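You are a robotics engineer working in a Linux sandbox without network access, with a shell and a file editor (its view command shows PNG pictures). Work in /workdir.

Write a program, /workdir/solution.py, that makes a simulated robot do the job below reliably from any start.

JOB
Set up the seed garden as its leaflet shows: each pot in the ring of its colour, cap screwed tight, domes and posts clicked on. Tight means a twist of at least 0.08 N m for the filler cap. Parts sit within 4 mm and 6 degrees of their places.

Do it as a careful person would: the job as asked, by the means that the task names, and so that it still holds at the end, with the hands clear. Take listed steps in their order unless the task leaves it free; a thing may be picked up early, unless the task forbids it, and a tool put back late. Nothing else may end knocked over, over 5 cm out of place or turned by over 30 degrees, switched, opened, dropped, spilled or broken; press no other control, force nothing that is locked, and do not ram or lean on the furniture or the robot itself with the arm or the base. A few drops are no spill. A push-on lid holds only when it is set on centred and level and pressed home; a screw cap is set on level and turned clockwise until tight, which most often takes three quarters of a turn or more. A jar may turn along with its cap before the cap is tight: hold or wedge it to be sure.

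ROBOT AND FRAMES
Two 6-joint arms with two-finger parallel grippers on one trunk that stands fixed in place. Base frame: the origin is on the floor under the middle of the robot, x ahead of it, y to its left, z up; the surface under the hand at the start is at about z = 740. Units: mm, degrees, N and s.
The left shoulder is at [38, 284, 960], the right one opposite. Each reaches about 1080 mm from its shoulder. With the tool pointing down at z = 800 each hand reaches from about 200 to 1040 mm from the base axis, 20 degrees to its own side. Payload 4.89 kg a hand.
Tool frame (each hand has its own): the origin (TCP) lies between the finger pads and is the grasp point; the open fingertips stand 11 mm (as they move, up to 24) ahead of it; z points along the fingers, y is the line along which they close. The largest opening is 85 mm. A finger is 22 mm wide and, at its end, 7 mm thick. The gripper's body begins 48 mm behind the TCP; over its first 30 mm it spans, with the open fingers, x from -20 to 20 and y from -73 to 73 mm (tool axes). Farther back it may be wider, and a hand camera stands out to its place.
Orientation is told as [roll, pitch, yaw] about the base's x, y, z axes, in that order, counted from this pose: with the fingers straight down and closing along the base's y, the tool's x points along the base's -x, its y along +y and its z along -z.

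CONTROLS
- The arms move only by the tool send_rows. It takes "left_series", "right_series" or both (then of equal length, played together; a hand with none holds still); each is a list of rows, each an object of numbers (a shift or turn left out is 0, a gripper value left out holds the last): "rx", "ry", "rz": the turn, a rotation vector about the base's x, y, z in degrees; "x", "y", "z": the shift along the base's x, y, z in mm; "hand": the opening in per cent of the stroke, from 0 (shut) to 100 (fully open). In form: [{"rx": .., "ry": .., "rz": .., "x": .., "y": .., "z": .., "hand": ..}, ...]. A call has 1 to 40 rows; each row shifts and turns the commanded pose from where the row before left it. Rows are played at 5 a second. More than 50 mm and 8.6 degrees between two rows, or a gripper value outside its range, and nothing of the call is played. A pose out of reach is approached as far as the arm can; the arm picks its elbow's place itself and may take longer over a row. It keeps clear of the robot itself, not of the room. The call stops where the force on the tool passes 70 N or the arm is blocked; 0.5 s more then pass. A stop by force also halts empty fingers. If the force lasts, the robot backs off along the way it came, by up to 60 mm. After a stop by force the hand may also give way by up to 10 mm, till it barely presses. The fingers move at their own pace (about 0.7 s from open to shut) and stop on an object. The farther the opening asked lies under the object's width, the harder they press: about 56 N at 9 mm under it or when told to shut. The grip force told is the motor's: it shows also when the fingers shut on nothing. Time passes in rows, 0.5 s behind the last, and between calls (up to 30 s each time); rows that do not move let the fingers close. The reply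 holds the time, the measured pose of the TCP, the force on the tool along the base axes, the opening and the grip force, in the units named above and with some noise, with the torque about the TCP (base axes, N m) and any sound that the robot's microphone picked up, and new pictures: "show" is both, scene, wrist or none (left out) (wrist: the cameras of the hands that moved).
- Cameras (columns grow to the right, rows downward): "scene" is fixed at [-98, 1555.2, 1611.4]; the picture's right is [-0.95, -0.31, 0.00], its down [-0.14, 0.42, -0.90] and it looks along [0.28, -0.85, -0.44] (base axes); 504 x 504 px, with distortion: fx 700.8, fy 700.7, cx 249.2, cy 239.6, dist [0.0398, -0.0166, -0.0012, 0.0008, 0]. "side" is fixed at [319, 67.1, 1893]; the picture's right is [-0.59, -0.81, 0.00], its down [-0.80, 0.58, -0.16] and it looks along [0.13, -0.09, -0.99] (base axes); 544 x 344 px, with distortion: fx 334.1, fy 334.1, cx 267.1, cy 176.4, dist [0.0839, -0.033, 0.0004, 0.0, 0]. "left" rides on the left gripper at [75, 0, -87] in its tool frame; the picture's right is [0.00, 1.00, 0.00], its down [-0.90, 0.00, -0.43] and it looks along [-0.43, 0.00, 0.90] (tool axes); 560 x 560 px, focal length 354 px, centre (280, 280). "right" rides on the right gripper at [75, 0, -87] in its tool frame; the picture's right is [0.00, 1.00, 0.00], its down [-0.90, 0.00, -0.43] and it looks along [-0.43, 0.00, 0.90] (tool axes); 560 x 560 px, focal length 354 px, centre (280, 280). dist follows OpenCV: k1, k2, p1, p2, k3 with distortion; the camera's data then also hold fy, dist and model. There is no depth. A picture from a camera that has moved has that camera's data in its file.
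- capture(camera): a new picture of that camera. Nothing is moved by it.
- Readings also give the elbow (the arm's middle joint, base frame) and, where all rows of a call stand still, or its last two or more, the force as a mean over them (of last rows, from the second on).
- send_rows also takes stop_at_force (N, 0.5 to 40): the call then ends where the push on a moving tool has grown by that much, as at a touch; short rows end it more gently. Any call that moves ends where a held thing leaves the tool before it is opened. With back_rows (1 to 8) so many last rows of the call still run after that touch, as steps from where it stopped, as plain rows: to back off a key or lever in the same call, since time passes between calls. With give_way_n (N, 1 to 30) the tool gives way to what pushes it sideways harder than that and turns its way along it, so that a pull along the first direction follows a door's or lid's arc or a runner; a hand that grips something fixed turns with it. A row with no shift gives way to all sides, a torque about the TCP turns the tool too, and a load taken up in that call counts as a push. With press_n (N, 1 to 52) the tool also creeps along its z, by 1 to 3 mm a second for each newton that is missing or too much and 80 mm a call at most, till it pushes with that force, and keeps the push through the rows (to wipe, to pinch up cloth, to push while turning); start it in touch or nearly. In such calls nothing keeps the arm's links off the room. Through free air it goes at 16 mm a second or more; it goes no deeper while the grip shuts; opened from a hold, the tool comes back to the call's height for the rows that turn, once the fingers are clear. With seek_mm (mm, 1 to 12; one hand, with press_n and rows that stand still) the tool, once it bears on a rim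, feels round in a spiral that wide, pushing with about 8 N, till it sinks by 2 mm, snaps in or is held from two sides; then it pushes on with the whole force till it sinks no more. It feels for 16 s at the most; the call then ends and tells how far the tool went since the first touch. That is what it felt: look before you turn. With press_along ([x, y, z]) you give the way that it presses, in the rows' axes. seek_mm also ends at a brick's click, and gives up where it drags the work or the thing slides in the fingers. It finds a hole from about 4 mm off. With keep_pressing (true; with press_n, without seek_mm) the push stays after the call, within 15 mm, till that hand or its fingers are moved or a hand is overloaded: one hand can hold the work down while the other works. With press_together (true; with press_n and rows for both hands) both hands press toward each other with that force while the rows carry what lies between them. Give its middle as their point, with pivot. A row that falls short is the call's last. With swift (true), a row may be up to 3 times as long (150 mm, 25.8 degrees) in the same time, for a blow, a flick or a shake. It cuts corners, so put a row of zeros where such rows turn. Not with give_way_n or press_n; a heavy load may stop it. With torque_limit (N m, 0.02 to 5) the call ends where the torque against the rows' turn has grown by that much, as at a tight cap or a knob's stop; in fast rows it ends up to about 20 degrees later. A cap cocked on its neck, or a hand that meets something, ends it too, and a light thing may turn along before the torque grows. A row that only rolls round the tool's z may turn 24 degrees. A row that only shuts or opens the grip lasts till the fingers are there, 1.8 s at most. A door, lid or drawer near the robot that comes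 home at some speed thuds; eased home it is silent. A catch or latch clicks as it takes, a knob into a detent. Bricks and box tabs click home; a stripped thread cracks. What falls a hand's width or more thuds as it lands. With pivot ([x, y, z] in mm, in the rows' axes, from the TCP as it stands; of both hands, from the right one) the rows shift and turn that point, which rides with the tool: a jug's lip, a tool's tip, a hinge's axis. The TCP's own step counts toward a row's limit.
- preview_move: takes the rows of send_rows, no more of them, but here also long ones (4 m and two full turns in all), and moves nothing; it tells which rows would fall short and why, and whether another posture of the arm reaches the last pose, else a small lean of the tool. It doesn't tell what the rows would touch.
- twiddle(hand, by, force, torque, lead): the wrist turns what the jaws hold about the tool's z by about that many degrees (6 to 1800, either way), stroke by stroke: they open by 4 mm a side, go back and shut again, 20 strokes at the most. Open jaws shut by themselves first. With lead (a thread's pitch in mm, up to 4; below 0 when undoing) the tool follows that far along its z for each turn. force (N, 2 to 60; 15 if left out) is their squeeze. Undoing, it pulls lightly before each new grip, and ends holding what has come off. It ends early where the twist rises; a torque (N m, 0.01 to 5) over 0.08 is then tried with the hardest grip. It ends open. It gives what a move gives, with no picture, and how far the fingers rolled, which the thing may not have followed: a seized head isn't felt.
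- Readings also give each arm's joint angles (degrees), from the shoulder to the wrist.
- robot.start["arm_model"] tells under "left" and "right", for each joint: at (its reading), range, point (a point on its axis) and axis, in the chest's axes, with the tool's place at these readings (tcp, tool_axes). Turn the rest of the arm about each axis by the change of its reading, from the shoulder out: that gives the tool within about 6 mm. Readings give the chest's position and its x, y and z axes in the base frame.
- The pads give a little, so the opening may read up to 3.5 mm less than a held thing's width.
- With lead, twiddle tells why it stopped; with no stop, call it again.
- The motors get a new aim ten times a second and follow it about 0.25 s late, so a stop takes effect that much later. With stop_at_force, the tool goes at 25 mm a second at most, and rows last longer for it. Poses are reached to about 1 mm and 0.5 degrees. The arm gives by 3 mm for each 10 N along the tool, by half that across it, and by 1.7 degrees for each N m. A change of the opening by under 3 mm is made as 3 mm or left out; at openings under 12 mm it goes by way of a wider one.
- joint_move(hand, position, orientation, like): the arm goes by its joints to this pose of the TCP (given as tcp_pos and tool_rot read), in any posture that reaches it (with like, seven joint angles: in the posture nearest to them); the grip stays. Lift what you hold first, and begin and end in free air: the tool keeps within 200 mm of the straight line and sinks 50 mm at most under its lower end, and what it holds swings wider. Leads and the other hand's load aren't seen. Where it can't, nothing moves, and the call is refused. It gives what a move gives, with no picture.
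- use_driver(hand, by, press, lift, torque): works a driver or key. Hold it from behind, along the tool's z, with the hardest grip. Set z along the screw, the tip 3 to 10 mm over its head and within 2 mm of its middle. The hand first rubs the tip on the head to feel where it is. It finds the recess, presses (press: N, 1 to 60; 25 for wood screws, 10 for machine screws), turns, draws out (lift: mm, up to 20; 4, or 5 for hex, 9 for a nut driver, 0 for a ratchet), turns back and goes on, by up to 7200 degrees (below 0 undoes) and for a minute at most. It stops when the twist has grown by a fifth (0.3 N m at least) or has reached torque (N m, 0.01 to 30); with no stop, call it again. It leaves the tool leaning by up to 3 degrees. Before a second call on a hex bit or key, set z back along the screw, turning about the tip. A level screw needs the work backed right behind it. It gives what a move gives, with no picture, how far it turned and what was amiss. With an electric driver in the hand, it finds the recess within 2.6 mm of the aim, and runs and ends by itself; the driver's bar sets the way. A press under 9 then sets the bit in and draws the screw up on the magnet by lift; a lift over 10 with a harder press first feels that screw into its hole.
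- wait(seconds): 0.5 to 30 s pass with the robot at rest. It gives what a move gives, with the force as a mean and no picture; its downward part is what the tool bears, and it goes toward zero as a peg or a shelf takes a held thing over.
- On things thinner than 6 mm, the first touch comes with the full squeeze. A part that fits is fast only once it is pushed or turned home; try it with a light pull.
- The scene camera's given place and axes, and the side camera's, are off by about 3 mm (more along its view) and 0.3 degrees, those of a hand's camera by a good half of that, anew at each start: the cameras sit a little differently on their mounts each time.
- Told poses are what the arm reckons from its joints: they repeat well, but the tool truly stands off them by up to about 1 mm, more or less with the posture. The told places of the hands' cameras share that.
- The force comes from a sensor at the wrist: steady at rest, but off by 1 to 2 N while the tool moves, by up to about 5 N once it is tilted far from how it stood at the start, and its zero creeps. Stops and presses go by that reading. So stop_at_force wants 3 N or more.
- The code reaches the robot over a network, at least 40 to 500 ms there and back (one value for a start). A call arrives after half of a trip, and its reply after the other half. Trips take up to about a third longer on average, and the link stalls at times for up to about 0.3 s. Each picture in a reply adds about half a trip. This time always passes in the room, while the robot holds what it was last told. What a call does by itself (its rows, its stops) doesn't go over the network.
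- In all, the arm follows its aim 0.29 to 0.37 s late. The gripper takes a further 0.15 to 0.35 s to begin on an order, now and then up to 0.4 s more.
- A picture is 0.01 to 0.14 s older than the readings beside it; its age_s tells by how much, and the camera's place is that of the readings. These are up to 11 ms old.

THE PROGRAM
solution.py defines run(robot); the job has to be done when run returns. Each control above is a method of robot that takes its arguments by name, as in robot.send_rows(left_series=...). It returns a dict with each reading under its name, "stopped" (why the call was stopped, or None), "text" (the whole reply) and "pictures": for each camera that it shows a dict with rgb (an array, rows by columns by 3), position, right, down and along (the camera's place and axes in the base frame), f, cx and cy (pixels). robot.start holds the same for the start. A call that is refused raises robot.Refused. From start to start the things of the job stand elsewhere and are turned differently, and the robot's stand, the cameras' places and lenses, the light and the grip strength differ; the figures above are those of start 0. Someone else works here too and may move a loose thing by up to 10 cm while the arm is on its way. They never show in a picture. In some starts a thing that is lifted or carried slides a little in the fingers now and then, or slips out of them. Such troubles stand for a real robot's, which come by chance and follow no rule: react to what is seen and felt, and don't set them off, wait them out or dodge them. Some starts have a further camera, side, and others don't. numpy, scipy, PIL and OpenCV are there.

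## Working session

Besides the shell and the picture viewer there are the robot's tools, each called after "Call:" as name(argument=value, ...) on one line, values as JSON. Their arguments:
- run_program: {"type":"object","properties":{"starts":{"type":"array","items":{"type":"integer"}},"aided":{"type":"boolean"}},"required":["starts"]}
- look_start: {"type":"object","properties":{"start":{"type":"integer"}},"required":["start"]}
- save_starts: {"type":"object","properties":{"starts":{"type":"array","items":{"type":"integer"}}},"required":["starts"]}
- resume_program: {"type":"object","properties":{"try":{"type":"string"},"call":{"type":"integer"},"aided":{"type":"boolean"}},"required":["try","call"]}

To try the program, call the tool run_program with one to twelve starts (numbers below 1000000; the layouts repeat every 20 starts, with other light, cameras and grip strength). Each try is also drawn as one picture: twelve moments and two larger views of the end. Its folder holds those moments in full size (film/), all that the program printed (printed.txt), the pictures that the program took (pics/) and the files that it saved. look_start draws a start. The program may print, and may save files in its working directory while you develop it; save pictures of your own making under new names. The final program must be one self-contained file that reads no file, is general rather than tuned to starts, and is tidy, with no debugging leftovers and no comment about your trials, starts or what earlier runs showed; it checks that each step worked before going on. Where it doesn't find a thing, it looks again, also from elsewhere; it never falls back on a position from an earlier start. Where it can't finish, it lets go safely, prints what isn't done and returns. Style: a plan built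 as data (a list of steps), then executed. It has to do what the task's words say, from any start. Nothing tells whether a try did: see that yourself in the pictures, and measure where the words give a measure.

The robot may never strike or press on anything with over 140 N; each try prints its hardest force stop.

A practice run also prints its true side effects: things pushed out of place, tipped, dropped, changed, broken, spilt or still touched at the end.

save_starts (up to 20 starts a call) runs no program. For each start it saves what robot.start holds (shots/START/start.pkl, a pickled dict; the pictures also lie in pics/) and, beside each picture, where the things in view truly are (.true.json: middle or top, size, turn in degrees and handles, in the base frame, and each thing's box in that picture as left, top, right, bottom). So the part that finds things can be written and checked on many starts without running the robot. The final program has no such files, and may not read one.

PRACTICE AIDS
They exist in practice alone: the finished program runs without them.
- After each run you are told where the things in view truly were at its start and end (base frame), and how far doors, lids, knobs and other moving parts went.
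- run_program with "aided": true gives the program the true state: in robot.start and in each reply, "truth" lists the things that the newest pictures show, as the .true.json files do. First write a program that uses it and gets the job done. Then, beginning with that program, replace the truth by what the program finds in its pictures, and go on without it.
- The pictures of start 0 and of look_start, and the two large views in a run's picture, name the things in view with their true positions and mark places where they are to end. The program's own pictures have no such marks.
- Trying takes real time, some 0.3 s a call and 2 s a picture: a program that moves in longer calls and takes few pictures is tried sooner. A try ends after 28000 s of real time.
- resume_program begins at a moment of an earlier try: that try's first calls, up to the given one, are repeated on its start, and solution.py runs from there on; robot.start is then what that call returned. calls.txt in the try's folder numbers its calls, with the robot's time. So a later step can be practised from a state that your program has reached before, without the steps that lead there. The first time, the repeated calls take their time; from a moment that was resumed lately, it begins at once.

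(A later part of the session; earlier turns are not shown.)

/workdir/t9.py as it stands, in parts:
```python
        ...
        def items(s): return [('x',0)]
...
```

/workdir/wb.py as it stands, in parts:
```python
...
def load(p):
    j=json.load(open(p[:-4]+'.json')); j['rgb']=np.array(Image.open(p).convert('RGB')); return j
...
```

View /tmp/ends_051.png

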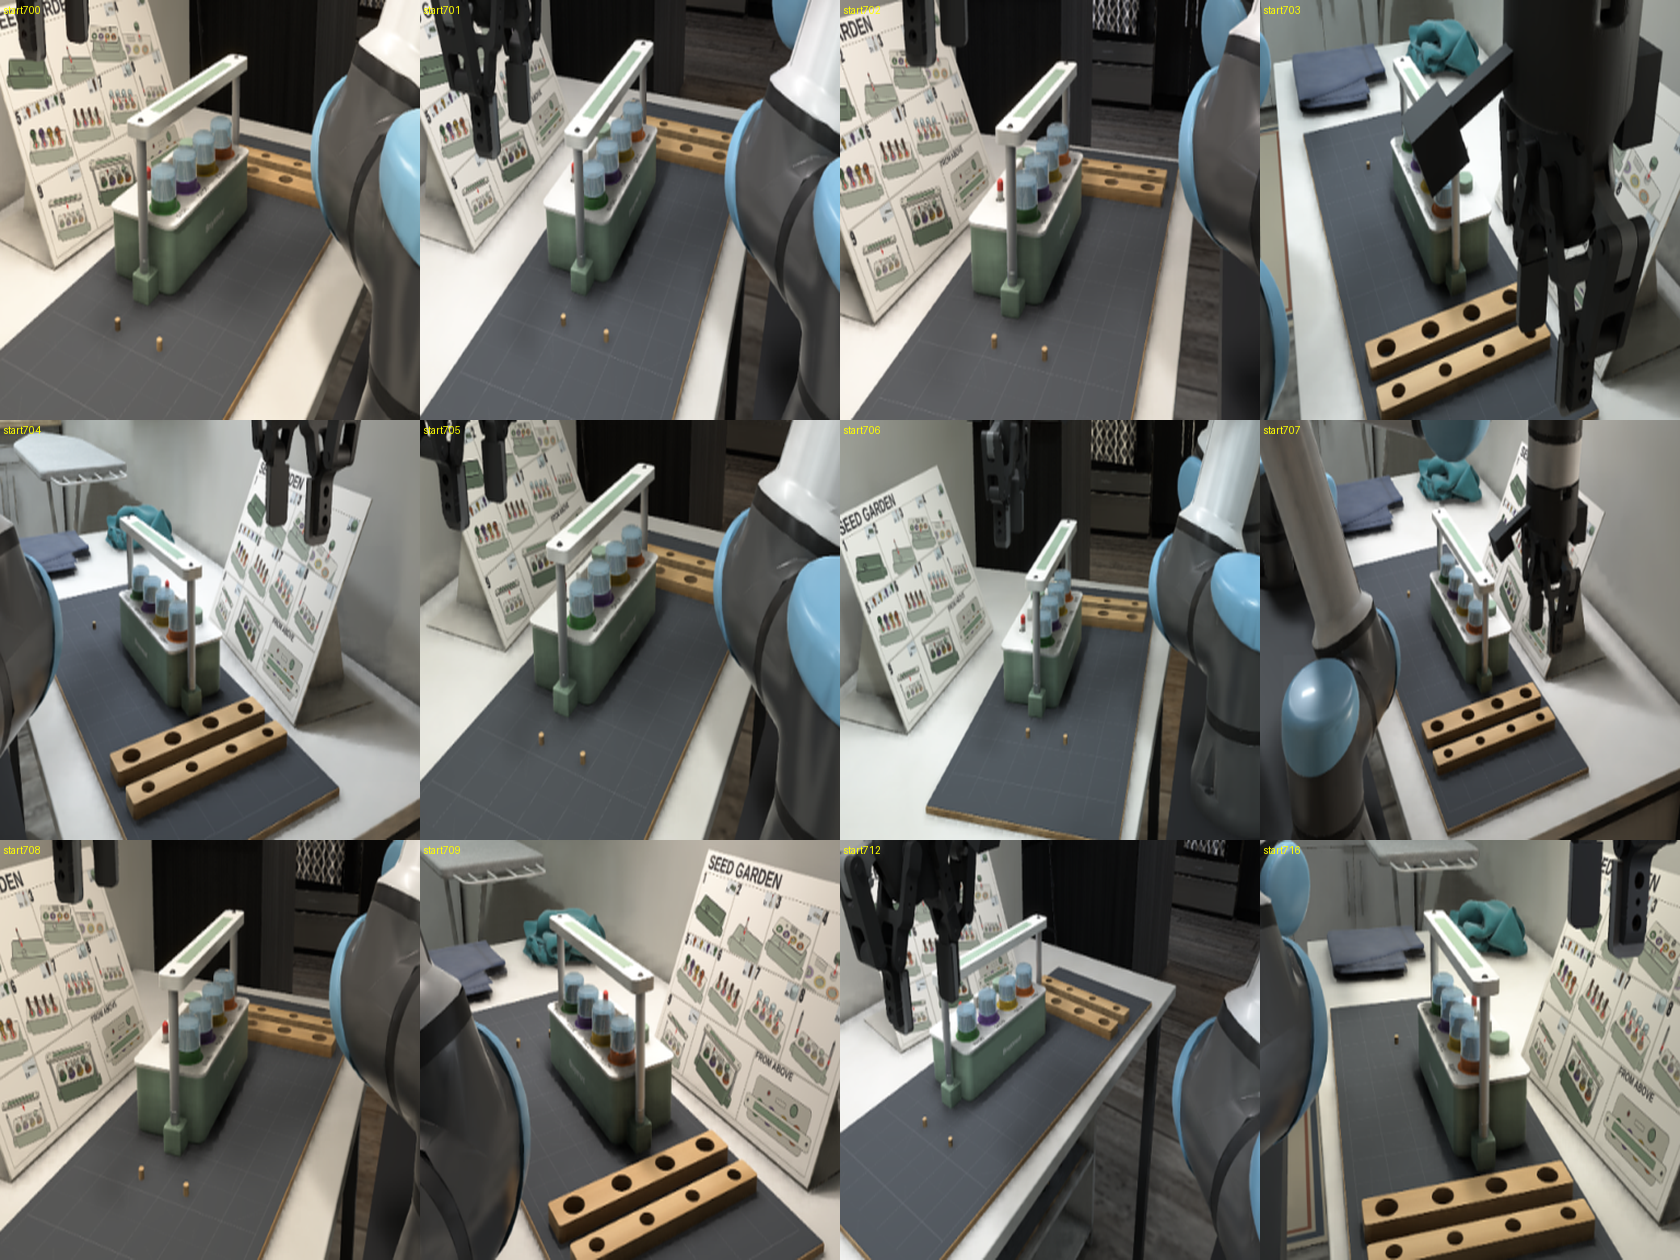

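```bash
cd /workdir && ls runs/051_start703/pics | grep png | tail -12; ls runs/051_start706/pics | grep png | tail -12; python3 - <<'EOF'
import glob
from PIL import Image, ImageDraw
sheet = Image.new('RGB', (4*400, 4*400))
for r, s in enumerate((703, 706)):
    fs = sorted(glob.glob(f'/workdir/runs/051_start{s}/pics/*.png'))[-8:]
    for i, f in enumerate(fs):
        t = Image.open(f).convert('RGB').resize((400, 400))
        ImageDraw.Draw(t).text((4, 4), f'{s} ' + f.split('/')[-1], fill=(255, 255, 0))
        sheet.paste(t, ((i % 4) * 400, (2*r + i // 4) * 400))
sheet.save('/tmp/w703.png')
EOF
sed -n 1,6p runs/051_start708/calls.txt | cut -c1-250; grep -c . runs/051_start708/calls.txt; grep -n -i "stop" runs/051_start708/calls.txt | cut -c1-200 | head -30
```

```text
573_left.png
585_left.png
588_left.png
594_left.png
598_left.png
611_left.png
614_left.png
620_left.png
623_left.png
626_left.png
632_left.png
635_left.png
589_left.png
600_left.png
603_left.png
609_left.png
613_left.png
625_left.png
628_left.png
634_left.png
637_left.png
640_left.png
647_left.png
650_left.png
1 2.5 s send_rows
2 3.0 s preview_move
3 5.2 s send_rows
4 5.7 s capture
5 16.4 s preview_move
6 19.2 s send_rows
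601
```

View /tmp/w703.png

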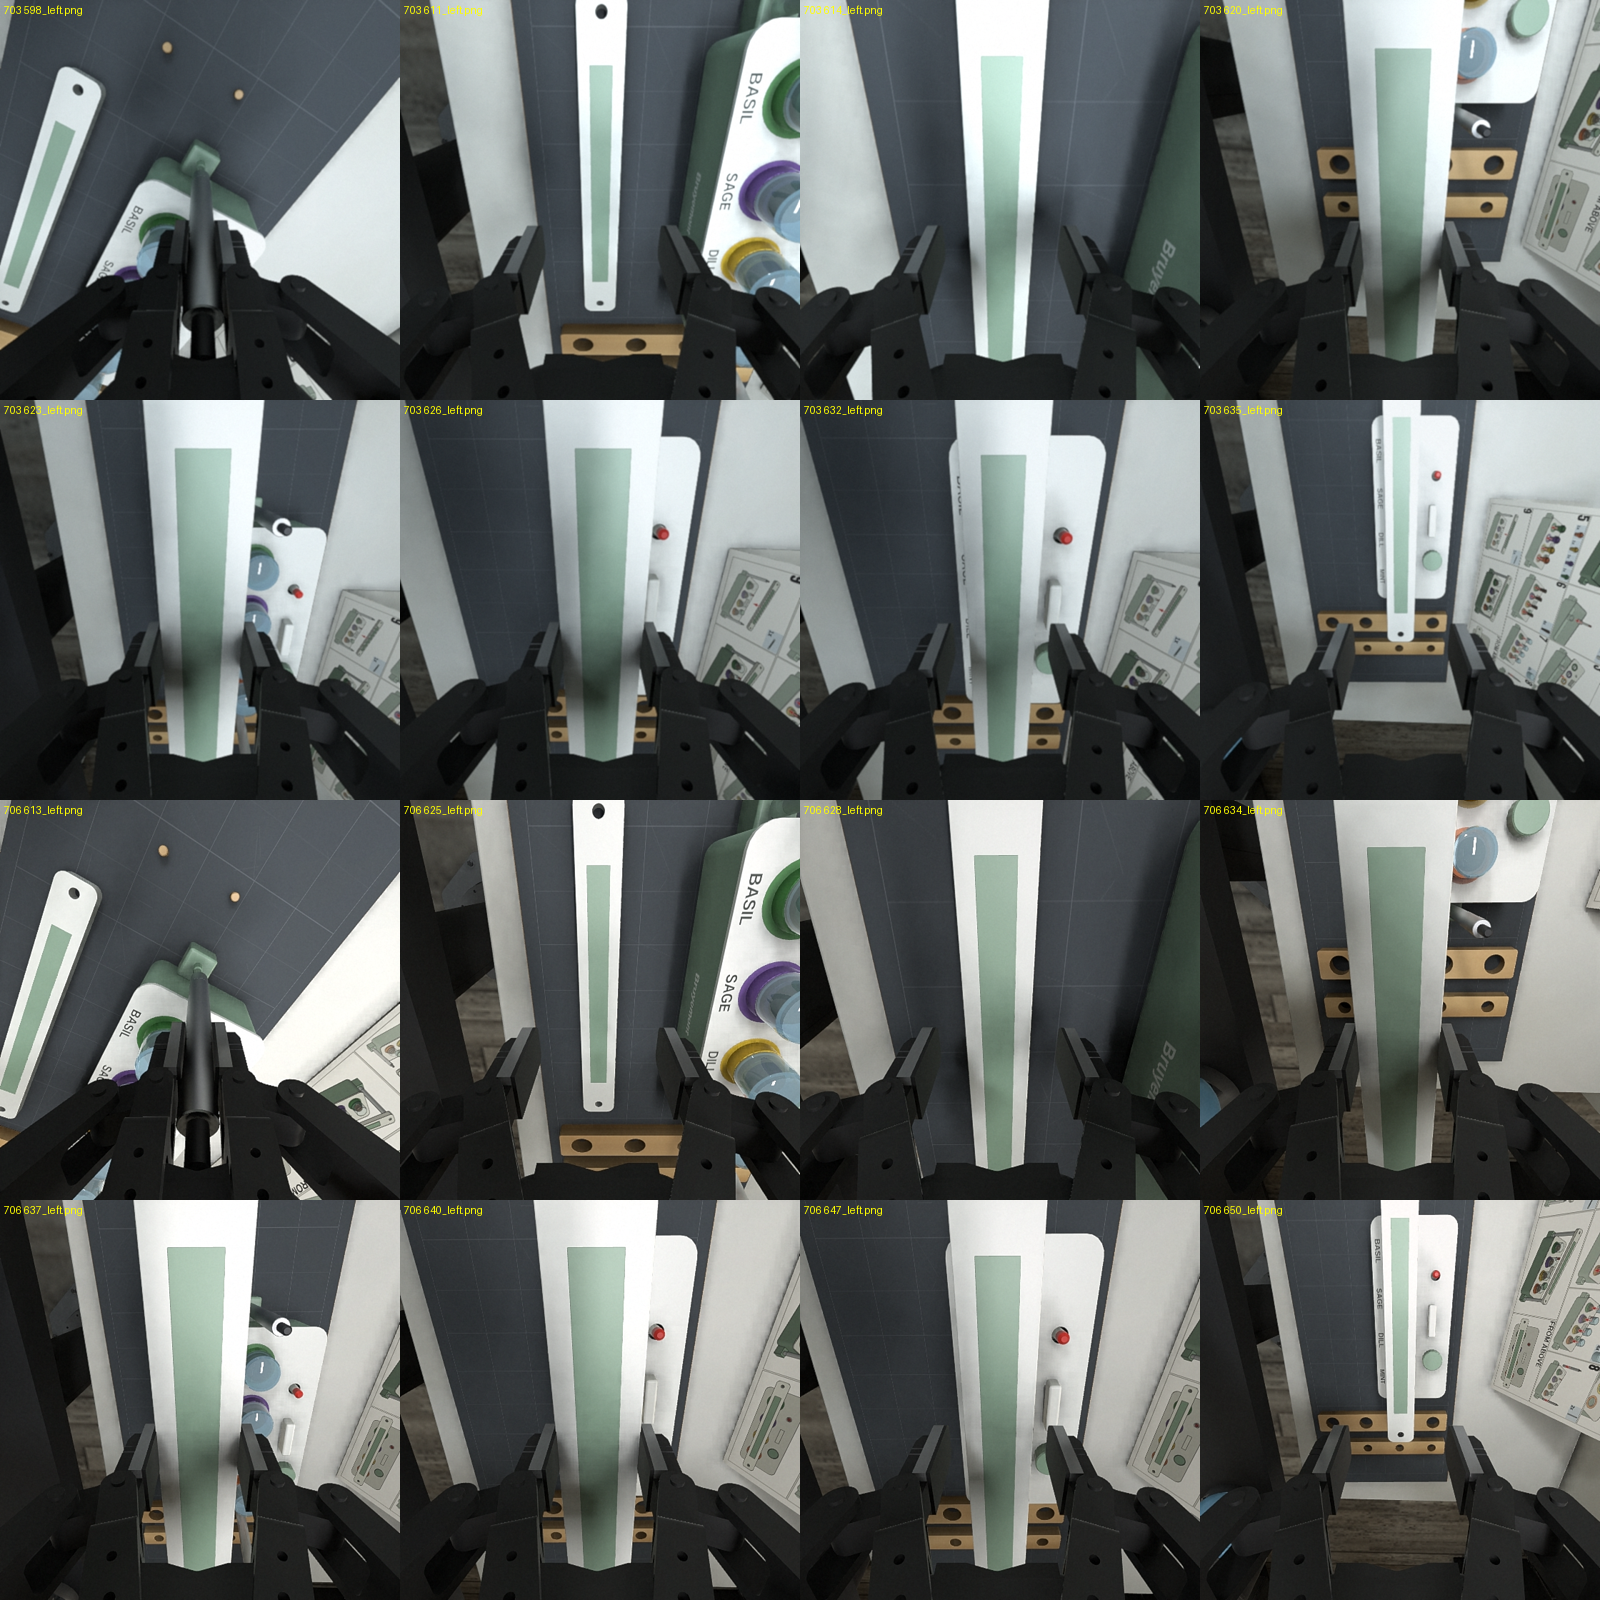

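```bash
cd /workdir && python3 - <<'EOF'
import glob
from PIL import Image, ImageDraw
fs = sorted(glob.glob('/workdir/runs/051_start708/film/*.png'))
sheet = Image.new('RGB', (4*400, 3*400))
for i, f in enumerate(fs):
    im = Image.open(f).convert('RGB')
    t = im.crop((230, 130, 390, 290)).resize((400, 400), Image.LANCZOS)
    d = ImageDraw.Draw(t)
    for k in range(0, 400, 50):
        d.line([(k, 0), (k, 400)], fill=(255, 255, 0), width=1)
    d.text((4, 4), f.split('/')[-1], fill=(255, 0, 0))
    sheet.paste(t, ((i % 4) * 400, (i // 4) * 400))
sheet.save('/tmp/t708.png')
EOF
ls runs/051_start708/pics | grep png | head -70 | tr '\n' ' '; echo; sed -n 25,125p runs/051_start708/calls.txt | grep -v preview | tr '\n' ';'
```

```text
000_left.png 000_right.png 000_scene.png 000_side.png 005_left.png 009_left.png 013_left.png 018_right.png 023_left.png 027_left.png 031_left.png 035_left.png 038_left.png 043_left.png 047_left.png 055_left.png 060_left.png 067_left.png 071_left.png 074_left.png 078_left.png 086_left.png 089_left.png 097_left.png 100_left.png 104_left.png 108_left.png 115_left.png 119_left.png 131_left.png 166_left.png 179_left.png 194_left.png 214_left.png 218_left.png 219_left.png 222_left.png 223_left.png 226_left.png 227_left.png 230_left.png 235_right.png 238_right.png 241_right.png 244_right.png 248_right.png 251_right.png 254_right.png 261_right.png 265_right.png 272_right.png 275_right.png 278_right.png 281_right.png 288_right.png 292_right.png 298_right.png 301_right.png 305_right.png 308_right.png 314_right.png 318_right.png 326_right.png 329_right.png 332_right.png 335_right.png 342_right.png 346_right.png 352_right.png 356_right.png 
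26 64.6 s send_rows;27 65.0 s capture;29 67.7 s send_rows;30 68.2 s capture;32 75.9 s send_rows;33 76.4 s capture;34 78.5 s send_rows;35 83.0 s send_rows;36 83.4 s capture;37 87.6 s send_rows;38 89.7 s send_rows;41 96.1 s send_rows;42 96.7 s capture;44 99.7 s send_rows;45 102.5 s send_rows;46 103.0 s capture;48 105.3 s send_rows;49 108.5 s send_rows;50 110.6 s send_rows;51 112.8 s send_rows;52 113.2 s capture;54 116.4 s send_rows;55 116.8 s capture;57 121.6 s send_rows;58 122.1 s capture;59 124.3 s send_rows;60 128.9 s send_rows;61 129.4 s capture;62 132.9 s send_rows;63 135.3 s send_rows;66 142.4 s send_rows;67 143.0 s capture;69 148.1 s send_rows;70 148.7 s capture;72 151.3 s send_rows;73 156.8 s send_rows;74 158.9 s send_rows;75 160.9 s send_rows;76 161.3 s capture;78 164.9 s send_rows;79 165.4 s capture;81 171.7 s send_rows;82 172.1 s capture;83 174.1 s send_rows;84 181.2 s send_rows;85 181.7 s capture;86 185.0 s send_rows;87 187.3 s send_rows;90 194.3 s send_rows;91 194.8 s capture;93 197.9 s send_rows;94 199.7 s send_rows;95 200.1 s capture;97 202.6 s send_rows;98 205.3 s send_rows;99 206.8 s wait;100 208.3 s wait;101 209.8 s wait;102 217.0 s send_rows;103 219.5 s send_rows;104 221.4 s send_rows;105 221.8 s capture;106 228.2 s send_rows;107 230.4 s send_rows;108 232.6 s send_rows;109 234.1 s wait;110 235.6 s wait;111 237.2 s wait;112 240.2 s send_rows;113 241.7 s send_rows;114 243.1 s wait;115 244.6 s wait;116 246.1 s wait;117 247.6 s send_rows;118 249.1 s wait;119 250.7 s wait;120 252.2 s wait;121 253.7 s send_rows;122 255.2 s wait;123 256.7 s wait;124 258.1 s wait;125 259.7 s send_rows;
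```

View /tmp/t708.png

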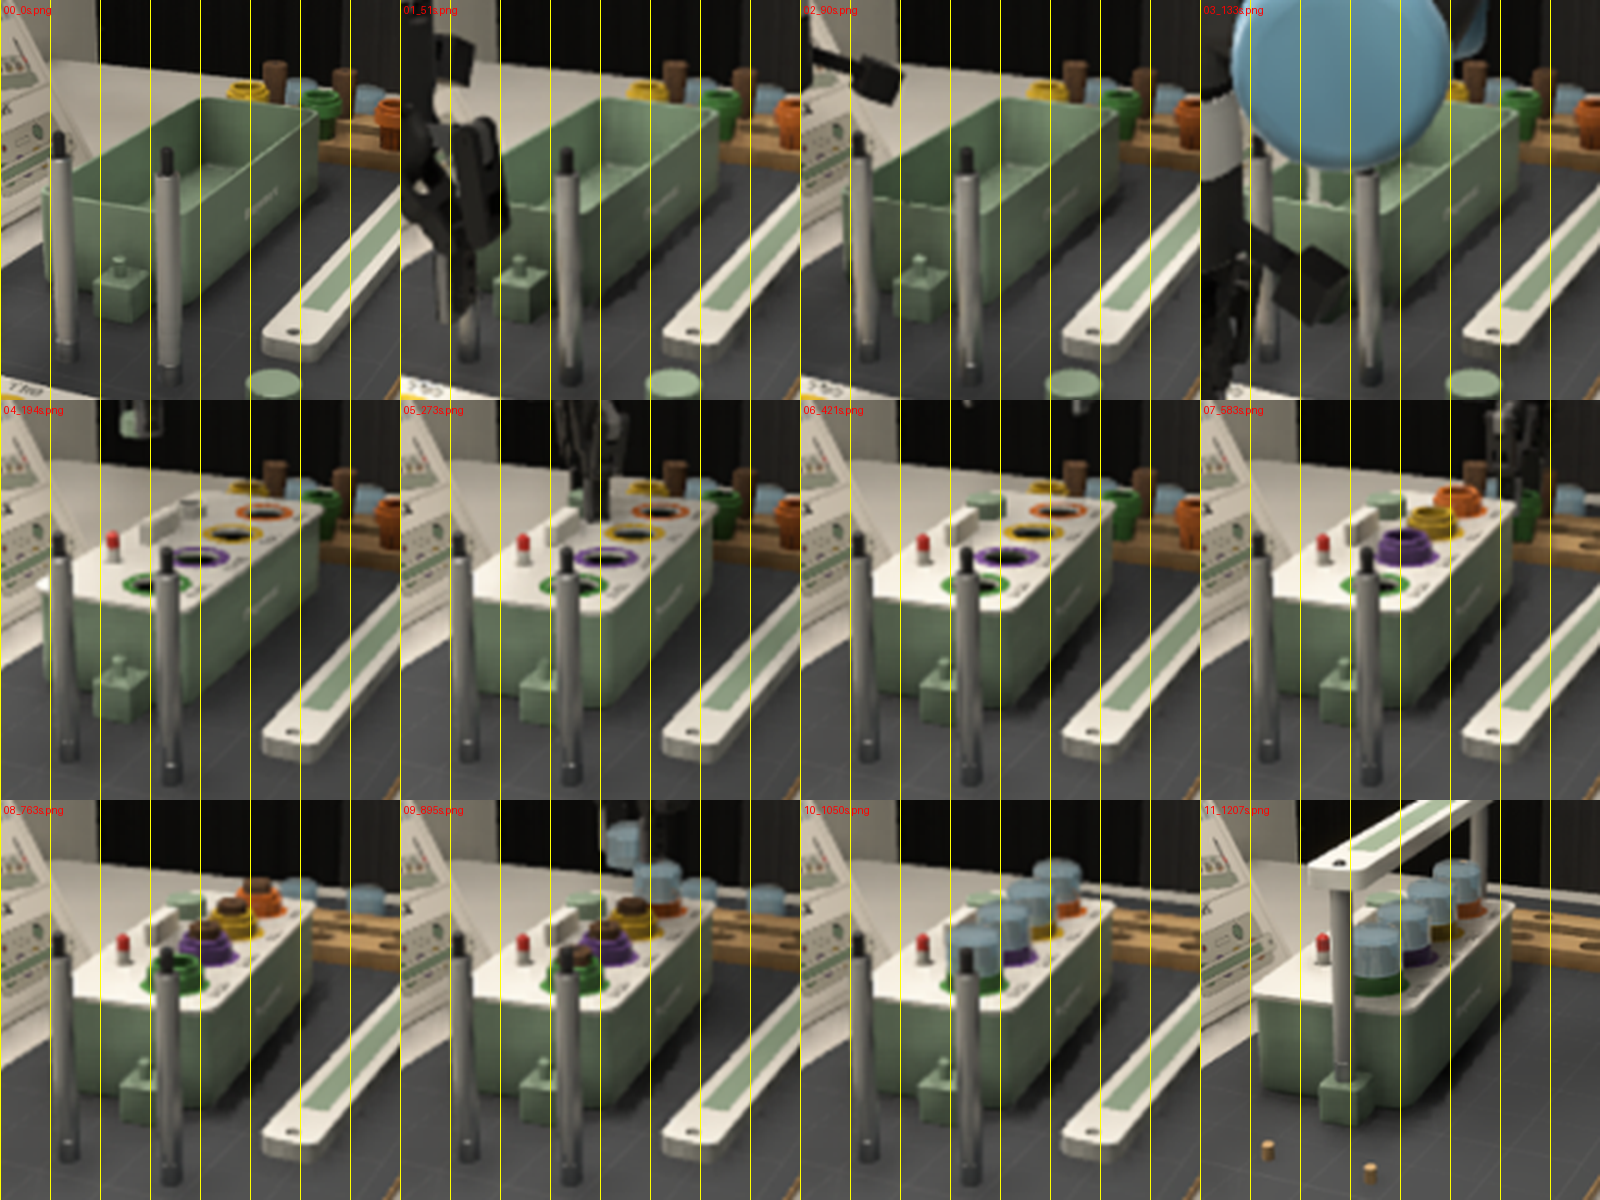

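```bash
cd /workdir && grep -n "^def \|^class \|    def " solution.py | sed -n 60,140p; n=$(grep -n "def .*cap" solution.py | head -1 | cut -d: -f1); echo $n
```

```text
585:def rough_scores(shape, pose, shifts, view, step):
600:def square(half, step):
608:def stands_clear(shape, pose, others, margin):
613:def distinct(shape, seeds, others, most):
624:def search(shape, view, centre, half, others, turns=(0,)):
643:def sharpen(shape, poses, shifts, views):
650:class Sweep:
654:    def __init__(self, view, places):
661:    def cell(self, pixels):
664:    def response(self, cue):
675:    def scores(self, shape, attitude):
690:def pin_down(shape, pose, views, others, lean):
703:def locate(shape, views, centre, half, level, others):
747:class Mishap(Exception):
751:def pointing(yaw, pitch=0.0):
755:def yaw_of(tool):
761:def swung(tool, angle, roll=0):
766:def above(pose, height):
770:def at_height(pose, z):
774:def jaws(opening):
778:class Arm:
781:    def __init__(self, robot, side):
794:    def tool(self):
797:    def note(self, reply):
808:    def grips(self, part):
811:    def play(self, rows, **options):
825:    def rows_to(self, goal, pace, arc=8):
836:    def reaches(self, *goals):
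841:    def move(self, *goals, pace=45, opening=None, within=3.0):
861:    def feel(self, *goals, force=5, pace=2):
866:    def sink(self, *goals, within=3):
872:    def press(self, force, *goals, **options):
877:    def twist(self):
881:    def set_opening(self, opening):
887:    def look(self):
893:    def viewpoint(self, target, distance, yaw, pitch, aside, lean):
905:class Grip:
911:def across(*places):
916:def by_ends(shape):
921:class Kind:
950:class Part(Thing):
951:    def __init__(self, name, kind, pose, fitted=False):
970:def holds(part, grip, lean, lift=0):
983:class Bench:
986:    def __init__(self, robot):
992:    def others(self, *parts):
996:    def garden(self):
1002:    def arm_for(self, place):
1006:    def take_arm(self, place):
1014:    def park(self, arm):
1017:    def safe_height(self, arm, start, goal):
1031:    def travel(self, arm, goal, **options):
1040:    def look_at(self, arm, target, distance, yaw=0.0, pitch=0.0, aside=0.0, opening=None):
1050:    def room(self, tool, opening, part):
1057:    def roomiest(self, arm, tools, opening, part, yaw, least=-np.inf):
1067:    def survey(self):
1093:    def collect(self, names, view, centre, half):
1103:    def candidates(self, kind, view, centre, half, others):
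1112:    def calibrate(self, arm):
1134:    def settle(self, part, pose):
1143:    def measure(self, part, views, pose, rise=0.0):
1151:    def follow(self, part, views, sure, rise=0.0):
1159:    def hunt(self, arm, part):
1171:    def find_flat(self, arm, part, centre):
1178:    def find_round(self, arm, part, centre):
1182:        def finds(target, distance, half):
1198:    def check_neighbours(self, arm, part, view):
1211:    def fetch(self, part):
1221:    def choose_hold(self, arm, part):
1237:    def take_hold(self, arm, part):
1242:        def keep_track():
1260:    def close_on(self, arm, part):
1272:    def open_spots(self, part):
1285:    def put_aside(self, arm, part):
1311:    def drag_home(self, arm, part):
1317:    def nudge(self, arm, part):
1328:    def fingertips_on(self, arm, part):
1338:    def measure_load(self, arm, view):
1355:    def release(self, arm):
1362:    def clear_away(self):
1384:def let_go(bench, arm, part):
```

```bash
cd /workdir && cat src/p4_job.py
```

```text
# ---------------------------------------------------------------------------- finishing a joint
# Each of these begins with the part resting in its seat, in the fingers or not,
# and tells whether it was heard or felt to be home.

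CAP_TWIST = 0.115   # N m, safely over the 0.08 asked for
SWING = 82          # the wrist screws from this yaw to its opposite


def let_go(bench, arm, part):
    if arm.load:
        bench.release(arm)
    return False


def press_till_click(arm):
    """Pushes ever harder till a click is heard; no fit withstands the last of these forces."""
    for force in (15, 27, 39, 50):
        if not arm.clicked:
            arm.press(force)


def push_home(bench, arm, part):
    """Pushes the part home in the grip; should it slide there, the palm takes over."""
    if not arm.load:
        bench.take_hold(arm, part)
    press_till_click(arm)
    bench.release(arm)
    return arm.clicked


def tap_home(bench, arm, part):
    """Presses a thin part home from above with the shut fingers."""
    let_go(bench, arm, part)
    if not bench.fingertips_on(arm, part):
        raise Mishap(f"the {part.name} cannot be felt")
    press_till_click(arm)
    proud = arm.tool[2, 3] - fingertips(0) - part.shape.height - part.seat[2, 3]
    arm.move(above(arm.tool, 20), pace=20, opening=part.width + 10)
    if not arm.clicked and proud > 2:
        bench.take_hold(arm, part)
        raise Mishap(f"the {part.name} sat askew")
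    return arm.clicked


def screw_stroke(arm, axis, force):
    """Turns the load clockwise till the wrist is at its end, or till the twist rises and then in small steps.

    The hand bears down, so that deck and tank can neither turn along nor tip.  Tells whether it got tight."""
    def at_yaw(yaw):
        return shift(*axis) @ turn(z=yaw - yaw_of(arm.aim)) @ shift(*-axis) @ arm.aim

    untwisted, yaws = arm.twist(), np.arange(yaw_of(arm.aim), -SWING, -4)[1:41]
    if not (len(yaws) and arm.press(force, *map(at_yaw, yaws), torque_limit=0.085)):
        return False
    for _ in range(14):
        arm.press(12, arm.aim, at_yaw(yaw_of(arm.aim) - 1.5), keep_pressing=True)
        tight = arm.twist() - untwisted > CAP_TWIST
        if tight:
            break
    arm.press(3)   # ends the push, which would drive the opening fingers down on the deck
    return tight


def screw_tight(bench, arm, part):
    """Screws the cap down stroke by stroke.

    The twist counts only with the fingertips clear of the deck and the deck flat on the tank."""
    if not arm.load:
        bench.take_hold(arm, part)
    deck, tight = bench.parts["deck"], False
    height = part.seat[2, 3] + part.kind.grips[0].point[2] + 2
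    for stroke in range(8):
        if stroke:
            again = at_height(moved_to(pointing(SWING), carry(deck.pose, [*NECK, 0])), height)
            arm.move(at_height(again, arm.aim[2, 3]), within=1)
            arm.sink(again)
            bench.close_on(arm, part)
        tight = screw_stroke(arm, origin(arm.tool if stroke else part.pose), 10 if stroke else 5)
        tight &= stroke > 0 and arm.tool[2, 3] > height - 3.2
        bench.release(arm)
        part.fitted = True
        if tight or not bench.follow(deck, [arm.look()], 0.6):
            break
    if carry_out(bench, LAY_DECK) or not tight:
        raise Mishap(f"the {part.name} is not surely tight")
    return False


# ---------------------------------------------------------------------------- carrying out a step

def seat_of(bench, step):
    first, last = (bench.parts[step.onto[index]].pose for index in (0, -1))
    if len(step.onto) == 2:
        way = origin(first) - origin(last)
        first = shift(*origin(last) + way / 2) @ turn(z=np.degrees(np.arctan2(way[1], way[0])))
    return first @ shift(*step.seat)


def placing(bench, arm, step):
    """The hand's pose at which its load is in the seat."""
    part = arm.load
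    part.seat = seat_of(bench, step)
    tools = [part.seat @ turn(z=twin) @ inverse(arm.in_hand) for twin in part.kind.twins]
    tool = bench.roomiest(arm, tools, part.width + 10, part, yaw_of(arm.tool))
    if tool is None:
        raise Mishap(f"the place of the {part.name} is out of reach")
    return tool


def bring(bench, arm, step):
    """Measures seat and load, and holds the one just over the other."""
    (distance, more_yaw, aside), garden = arm.load.kind.peek, bench.garden
    yaw = yaw_of(placing(bench, arm, step)) + more_yaw
    for base in (bench.parts[name] for name in step.onto):
        target = carry(base.pose, [*step.seat[:2], base.shape.height])
        view = bench.look_at(arm, target, distance, yaw, aside=aside)
        garden_seen = bench.follow(garden, [view], 0.5)
        if not (base is not garden and bench.follow(base, [view], 0.4) or garden_seen):
            bench.hunt(arm, garden)
            raise Mishap(f"the {base.name} is not where it was")
    bench.measure_load(arm, view)
    bench.travel(arm, above(placing(bench, arm, step), step.depth + 22))
    bench.measure_load(arm, arm.look())


def lower(bench, arm, step):
    """Lowers the load into its seat by feel.

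    Where it sticks, the hand yields to it under a light push, and else tries again a little to the side."""
    seated = placing(bench, arm, step)
    bottom = seated[2, 3] + (step.drop or -8)

    def is_in(doubt=0.0):
        return arm.clicked or arm.tool[2, 3] - seated[2, 3] < step.proud - doubt

    for attempt in range(12):
        goal = shift(*carry(turn(z=137.5 * attempt), [0.9 * np.sqrt(attempt), 0, 0])) @ seated
        arm.move(above(goal, step.depth + 4), pace=20, within=0.8)
        gap = arm.feel(at_height(goal, bottom))
        if not is_in(doubt=1.2):
            arm.press(10, give_way_n=2)
            gap = arm.feel(above(arm.tool, 1), at_height(arm.tool, bottom))
        if is_in() and (step.drop or gap > 1):
            return
        fell_through = is_in()
        arm.move(at_height(arm.tool, seated[2, 3] + step.depth + 4), pace=10)
        if fell_through:
            break
    raise Mishap(f"the {step.part} did not find its seat")


def sits(bench, arm, step, proud=4.0):
    """Measures the part from near by and from above; tells whether it sits in its seat, or so far proud of it."""
    part, near = bench.parts[step.part], arm.look()
    part.shape = part.kind.seated or part.kind.shape
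    top = carry(seat_of(bench, step), [0, 0, part.shape.height])
    part.pose = moved_to(part.pose, origin(seat_of(bench, step)))
    far = bench.look_at(arm, top, 190 if part.shape.round else 330, yaw_of(arm.tool))
    if bench.parts["deck"].fitted:
        bench.follow(bench.garden, [far], 0.5)
    part.seat = seat = seat_of(bench, step)
    if len(part.kind.twins) == 2 and length(turn_between(seat, part.pose)) > 90:
        seat = seat @ turn(z=180)
    found = bench.measure(part, [far, near], seat, rise=3)
    miss, askew = origin(found.pose) - origin(seat), turn_between(seat, found.pose)
    part.pose, part.fitted, part.lost = found.pose, False, found.score < 0.8 * part.kind.sure
    if part.lost or length(miss[:2]) > 4 or not -6 < miss[2] < proud or length(askew[:2]) > 1.5 or abs(askew[2]) > 3:
        return False
    part.pose = at_height(bench.measure(part, [far], seat).pose, seat[2, 3])
    return True


def carry_out(bench, step):
    """Does what is left to do of the step; tells whether the part had to be set in."""
    if "deck" in step.onto and not bench.parts["deck"].fitted:
        carry_out(bench, LAY_DECK)
    part, arm = bench.parts[step.part], bench.working
    at_seat = not arm.load and length((origin(part.pose) - origin(seat_of(bench, step)))[:2]) < 40
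    astray = not (at_seat and sits(bench, arm, step, min(step.proud, 6)))
    if astray:
        if not arm.load:
            arm = bench.fetch(part)
        if part.awkward:
            (bench.put_aside if part.shape.round else bench.drag_home)(arm, part)
            raise Mishap(f"the {part.name} had to be brought into the open first")
        bring(bench, arm, step)
        lower(bench, arm, step)
    if step.finish(bench, arm, part):
        part.pose = part.seat
    elif not sits(bench, arm, step):
        if not part.lost:
            bench.take_hold(arm, part)
        raise Mishap(f"the {part.name} does not sit in its place")
    part.shape, part.fitted, part.lost = part.kind.seated or part.kind.shape, True, False
    return astray


def look_after(bench, step):
    """Makes sure that a part under the deck is still in its seat; else its stem is pinched upright from two sides."""
    part, arm = bench.parts[step.part], bench.working
    if not sits(bench, arm, step):
        for yaw in (-45, 45):
            bench.travel(arm, moved_to(pointing(yaw), carry(part.seat, [0, 0, part.shape.height + 5])), opening=40)
            arm.set_opening(part.kind.grips[0].width - 2)
            arm.set_opening(40)
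        arm.move(above(arm.aim, 50), pace=20)
        raise Mishap(f"the {part.name} had been jolted out of its seat")
    part.fitted = True


# ---------------------------------------------------------------------------- the plan

@dataclass(eq=False)
class Step:
    part: str
    onto: tuple         # the one or two parts that take it
    seat: tuple         # its origin in their frame
    depth: float        # how far it goes in
    finish: callable = let_go
    proud: float = 6    # how far over its seat it may come to rest before it is finished
    drop: float = 0     # the last of the way, where the fingers cannot follow
    action: callable = carry_out


POT_ORDER = list(enumerate(("orange", "yellow", "purple", "green"), 1))
SET_FLOAT = Step("float", ("tank",), (*SLEEVE, 22.3), 12)
LAY_DECK = Step("deck", ("tank",), (0, 0, 68.2), 34, proud=3)
PLAN = [
    SET_FLOAT,
    LAY_DECK,
    Step("cap", ("deck",), (*NECK, 11.8), 10, screw_tight),
    replace(SET_FLOAT, action=look_after),
    *[Step(f"{colour} pot", ("deck",), (*RINGS[colour], -30.5), 41) for _, colour in POT_ORDER],
    *[Step(f"sponge {number}", (f"{colour} pot",), (0, 0, 3), 57, proud=18, drop=9) for number, colour in POT_ORDER],
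    *[Step(f"dome {number}", (f"{colour} pot",), (0, 0, 53.5), 15, tap_home, proud=4.5)
      for number, colour in POT_ORDER],
    *[Step(f"post {number}", (f"lug {number}",), (0, 0, 29.5), 14, push_home) for number in (1, 2)],
    Step("lamp bar", ("post 1", "post 2"), (0, 0, 140), 16)]


def persist(bench, action, *arguments):
    """Takes the action up afresh after each mishap; tells whether it came off."""
    for _ in range(12):
        try:
            action(bench, *arguments)
            return True
        except (Mishap, bench.robot.Refused) as mishap:
            print(f"Taking it up again: {mishap}")
    return False


def run(robot):
    bench, steps = Bench(robot), list(PLAN)
    if persist(bench, Bench.survey):
        while steps and persist(bench, steps[0].action, steps[0]):
            steps.pop(0)
    persist(bench, Bench.clear_away)
    print("Not done: " + ", ".join(step.part for step in steps) if steps else "The seed garden is set up.")
```

```bash
cd /workdir && python3 - <<'EOF'
import glob, json
import numpy as np
from PIL import Image, ImageDraw
names = ['104','108','115','119','131','166','179','194']
sheet = Image.new('RGB', (4*420, 2*420))
for i, n in enumerate(names):
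    f = f'/workdir/runs/051_start708/pics/{n}_left.png'
    j = json.load(open(f.replace('.png', '.json')))
    print(n, {k: (np.round(v, 2).tolist() if isinstance(v, list) else v) for k, v in j.items() if k in ('position', 'right', 'time_s')})
    t = Image.open(f).convert('RGB').resize((420, 420))
    ImageDraw.Draw(t).text((4, 4), n, fill=(255, 0, 0))
    sheet.paste(t, ((i % 4) * 420, (i // 4) * 420))
sheet.save('/tmp/c708.png')
EOF
sed -n 85,185p runs/051_start708/calls.txt | grep -v preview | tr '\n' ';'; sed -n 805,890p solution.py
```

```text
104 {'position': [276.8, 290.8, 1034.9], 'right': [-0.0, 1.0, 0.0]}
108 {'position': [272.7, 290.0, 893.9], 'right': [-0.0, 1.0, 0.0]}
115 {'position': [507.6, -34.1, 1017.0], 'right': [-0.66, 0.75, -0.0]}
119 {'position': [477.9, -63.9, 974.7], 'right': [-0.67, 0.74, 0.01]}
131 {'position': [522.7, 62.2, 968.8], 'right': [0.99, 0.15, 0.0]}
166 {'position': [478.6, -60.9, 963.9], 'right': [-0.66, 0.75, 0.0]}
179 {'position': [521.3, 62.3, 962.7], 'right': [0.98, 0.21, 0.0]}
194 {'position': [519.7, 62.4, 962.3], 'right': [0.98, 0.22, 0.0]}
85 181.7 s capture;86 185.0 s send_rows;87 187.3 s send_rows;90 194.3 s send_rows;91 194.8 s capture;93 197.9 s send_rows;94 199.7 s send_rows;95 200.1 s capture;97 202.6 s send_rows;98 205.3 s send_rows;99 206.8 s wait;100 208.3 s wait;101 209.8 s wait;102 217.0 s send_rows;103 219.5 s send_rows;104 221.4 s send_rows;105 221.8 s capture;106 228.2 s send_rows;107 230.4 s send_rows;108 232.6 s send_rows;109 234.1 s wait;110 235.6 s wait;111 237.2 s wait;112 240.2 s send_rows;113 241.7 s send_rows;114 243.1 s wait;115 244.6 s wait;116 246.1 s wait;117 247.6 s send_rows;118 249.1 s wait;119 250.7 s wait;120 252.2 s wait;121 253.7 s send_rows;122 255.2 s wait;123 256.7 s wait;124 258.1 s wait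;125 259.7 s send_rows;126 261.3 s wait;127 262.7 s wait;128 264.2 s wait;129 265.7 s send_rows;130 267.2 s wait;131 268.7 s wait;132 270.1 s wait;133 272.6 s send_rows;134 274.7 s send_rows;135 276.6 s send_rows;136 277.0 s capture;137 280.3 s send_rows;138 282.6 s send_rows;139 284.7 s send_rows;140 286.2 s wait;141 287.8 s wait;142 289.3 s wait;143 299.1 s send_rows;144 301.7 s send_rows;145 303.3 s send_rows;146 305.1 s send_rows;147 305.6 s capture;148 311.7 s send_rows;149 313.4 s send_rows;150 315.1 s send_rows;151 317.2 s send_rows;152 319.4 s send_rows;153 321.0 s wait;154 322.4 s wait;155 323.9 s wait;156 333.0 s send_rows;157 335.5 s send_rows;158 337.2 s send_rows;159 338.9 s send_rows;160 339.3 s capture;161 345.3 s send_rows;162 347.3 s send_rows;163 349.5 s send_rows;164 351.0 s wait;165 352.4 s wait;166 353.9 s wait;167 357.3 s send_rows;168 358.9 s send_rows;169 360.3 s wait;170 361.8 s wait;171 363.3 s wait;172 364.8 s send_rows;173 366.2 s wait;174 367.7 s wait;175 369.2 s wait;176 371.7 s send_rows;177 373.7 s send_rows;178 375.5 s send_rows;179 376.0 s capture;181 379.9 s send_rows;182 380.4 s capture;183 382.4 s capture;185 384.9 s send_rows;            self.load.pose = self.tool @ self.in_hand
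        return reply

    def grips(self, part):
        return self.grip_force > 1.2 and abs(self.opening - part.width + 2) < 5

    def play(self, rows, **options):
        """Plays the rows; tells why they were stopped, or None."""
        for first in range(0, len(rows), 40):
            reply = self.note(self.robot.send_rows(**{f"{self.side}_series": rows[first:first + 40]}, **options))
            if reply["stopped"] or "press_n" in options:
                self.aim = self.tool
            if self.load and not self.grips(self.load):
                part, self.load = self.load, None
                part.lost = True
                raise Mishap(f"the {part.name} slipped out of the fingers")
            if reply["stopped"]:
                return reply["stopped"]
        return None

    def rows_to(self, goal, pace, arc=8):
        """Rows of at most pace mm and arc degrees straight to the goal, turning the way that the wrist allows."""
        swing = yaw_of(goal) - yaw_of(self.aim)
        if abs(swing) > 150:
            halfway = moved_to(turn(z=swing / 2) @ self.aim, (origin(self.aim) + origin(goal)) / 2)
            return self.rows_to(halfway, pace, arc) + self.rows_to(goal, pace, arc)
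        way, spin = origin(goal) - origin(self.aim), turn_between(self.aim, goal)
        steps = int(max(length(way) / pace, length(spin) / arc)) + 1
        self.aim = goal
        return steps * [dict(zip(("x", "y", "z", "rx", "ry", "rz"), (np.r_[way, spin] / steps).tolist()))]

    def reaches(self, *goals):
        aim = self.aim
        rows, self.aim = [row for goal in goals for row in self.rows_to(goal, 200, 45)], aim
        return "fall short" not in self.robot.preview_move(**{f"{self.side}_series": rows})["text"]

    def move(self, *goals, pace=45, opening=None, within=3.0):
        """Goes through free air by way of the goals; the jaws take the opening after the first of them."""
        for _ in range(3):
            legs = [self.rows_to(goal, min(pace, 30) if self.load else pace) + 2 * STILL for goal in goals]
            legs[0][-1] = STILL[0] | jaws(opening)
            stopped = self.play(sum(legs, []))
            if stopped and "left the tool" not in stopped:
                raise Mishap(f"the {self.side} arm was {stopped}")
            if stopped:
                continue
            way, spin = origin(self.tool) - origin(self.aim), turn_between(self.aim, self.tool)
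            miss = max(length(way), 1.5 * length(spin))
            share = 1 if miss > 1.3 else 0.4   # small misses are mostly the motors' steps
            self.aim = moved_to(turn(*share * spin) @ self.aim, origin(self.aim) + share * way)
            if miss < within:
                return
            goals = goals[-1:]
        if length(origin(self.tool) - origin(goals[-1])) > 3:
            raise Mishap(f"the {self.side} arm fell short of its goal")

    def feel(self, *goals, force=5, pace=2):
        """Goes slowly by way of the goals till it touches something; tells how much of the way is left."""
        self.play([row for goal in goals for row in self.rows_to(goal, pace) + STILL], stop_at_force=force)
        return length(origin(goals[-1]) - origin(self.tool))

    def sink(self, *goals, within=3):
        """Goes down among things, ready to stop at a touch."""
        if self.feel(*goals, force=6, pace=5) > within:
            self.move(above(self.tool, 15), pace=10)
            raise Mishap(f"the {self.side} hand met something on its way down")

    def press(self, force, *goals, **options):
        """Pushes down with that force, for a moment or on the way through the goals."""
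        rows = [row for goal in goals for row in self.rows_to(goal, 4)] or 7 * STILL
        return self.play(rows, press_n=force, press_along=[0, 0, -1], **options)

    def twist(self):
        """The torque about the vertical that the hand bears."""
        return np.mean([self.robot.wait(seconds=0.5)[f"{self.side}_wrist_torque"][2] for _ in range(3)])

    def set_opening(self, opening):
        if self.play([jaws(opening)] + 2 * STILL):
            self.play(4 * STILL)
            if abs(self.opening - opening) > 3:
                self.play([jaws(opening)] + 2 * STILL)

    def look(self):
        picture = self.robot.capture(camera=self.side)["pictures"][self.side]
        if self.rig.white is None:
            self.rig.white = white_of(picture["rgb"])
```

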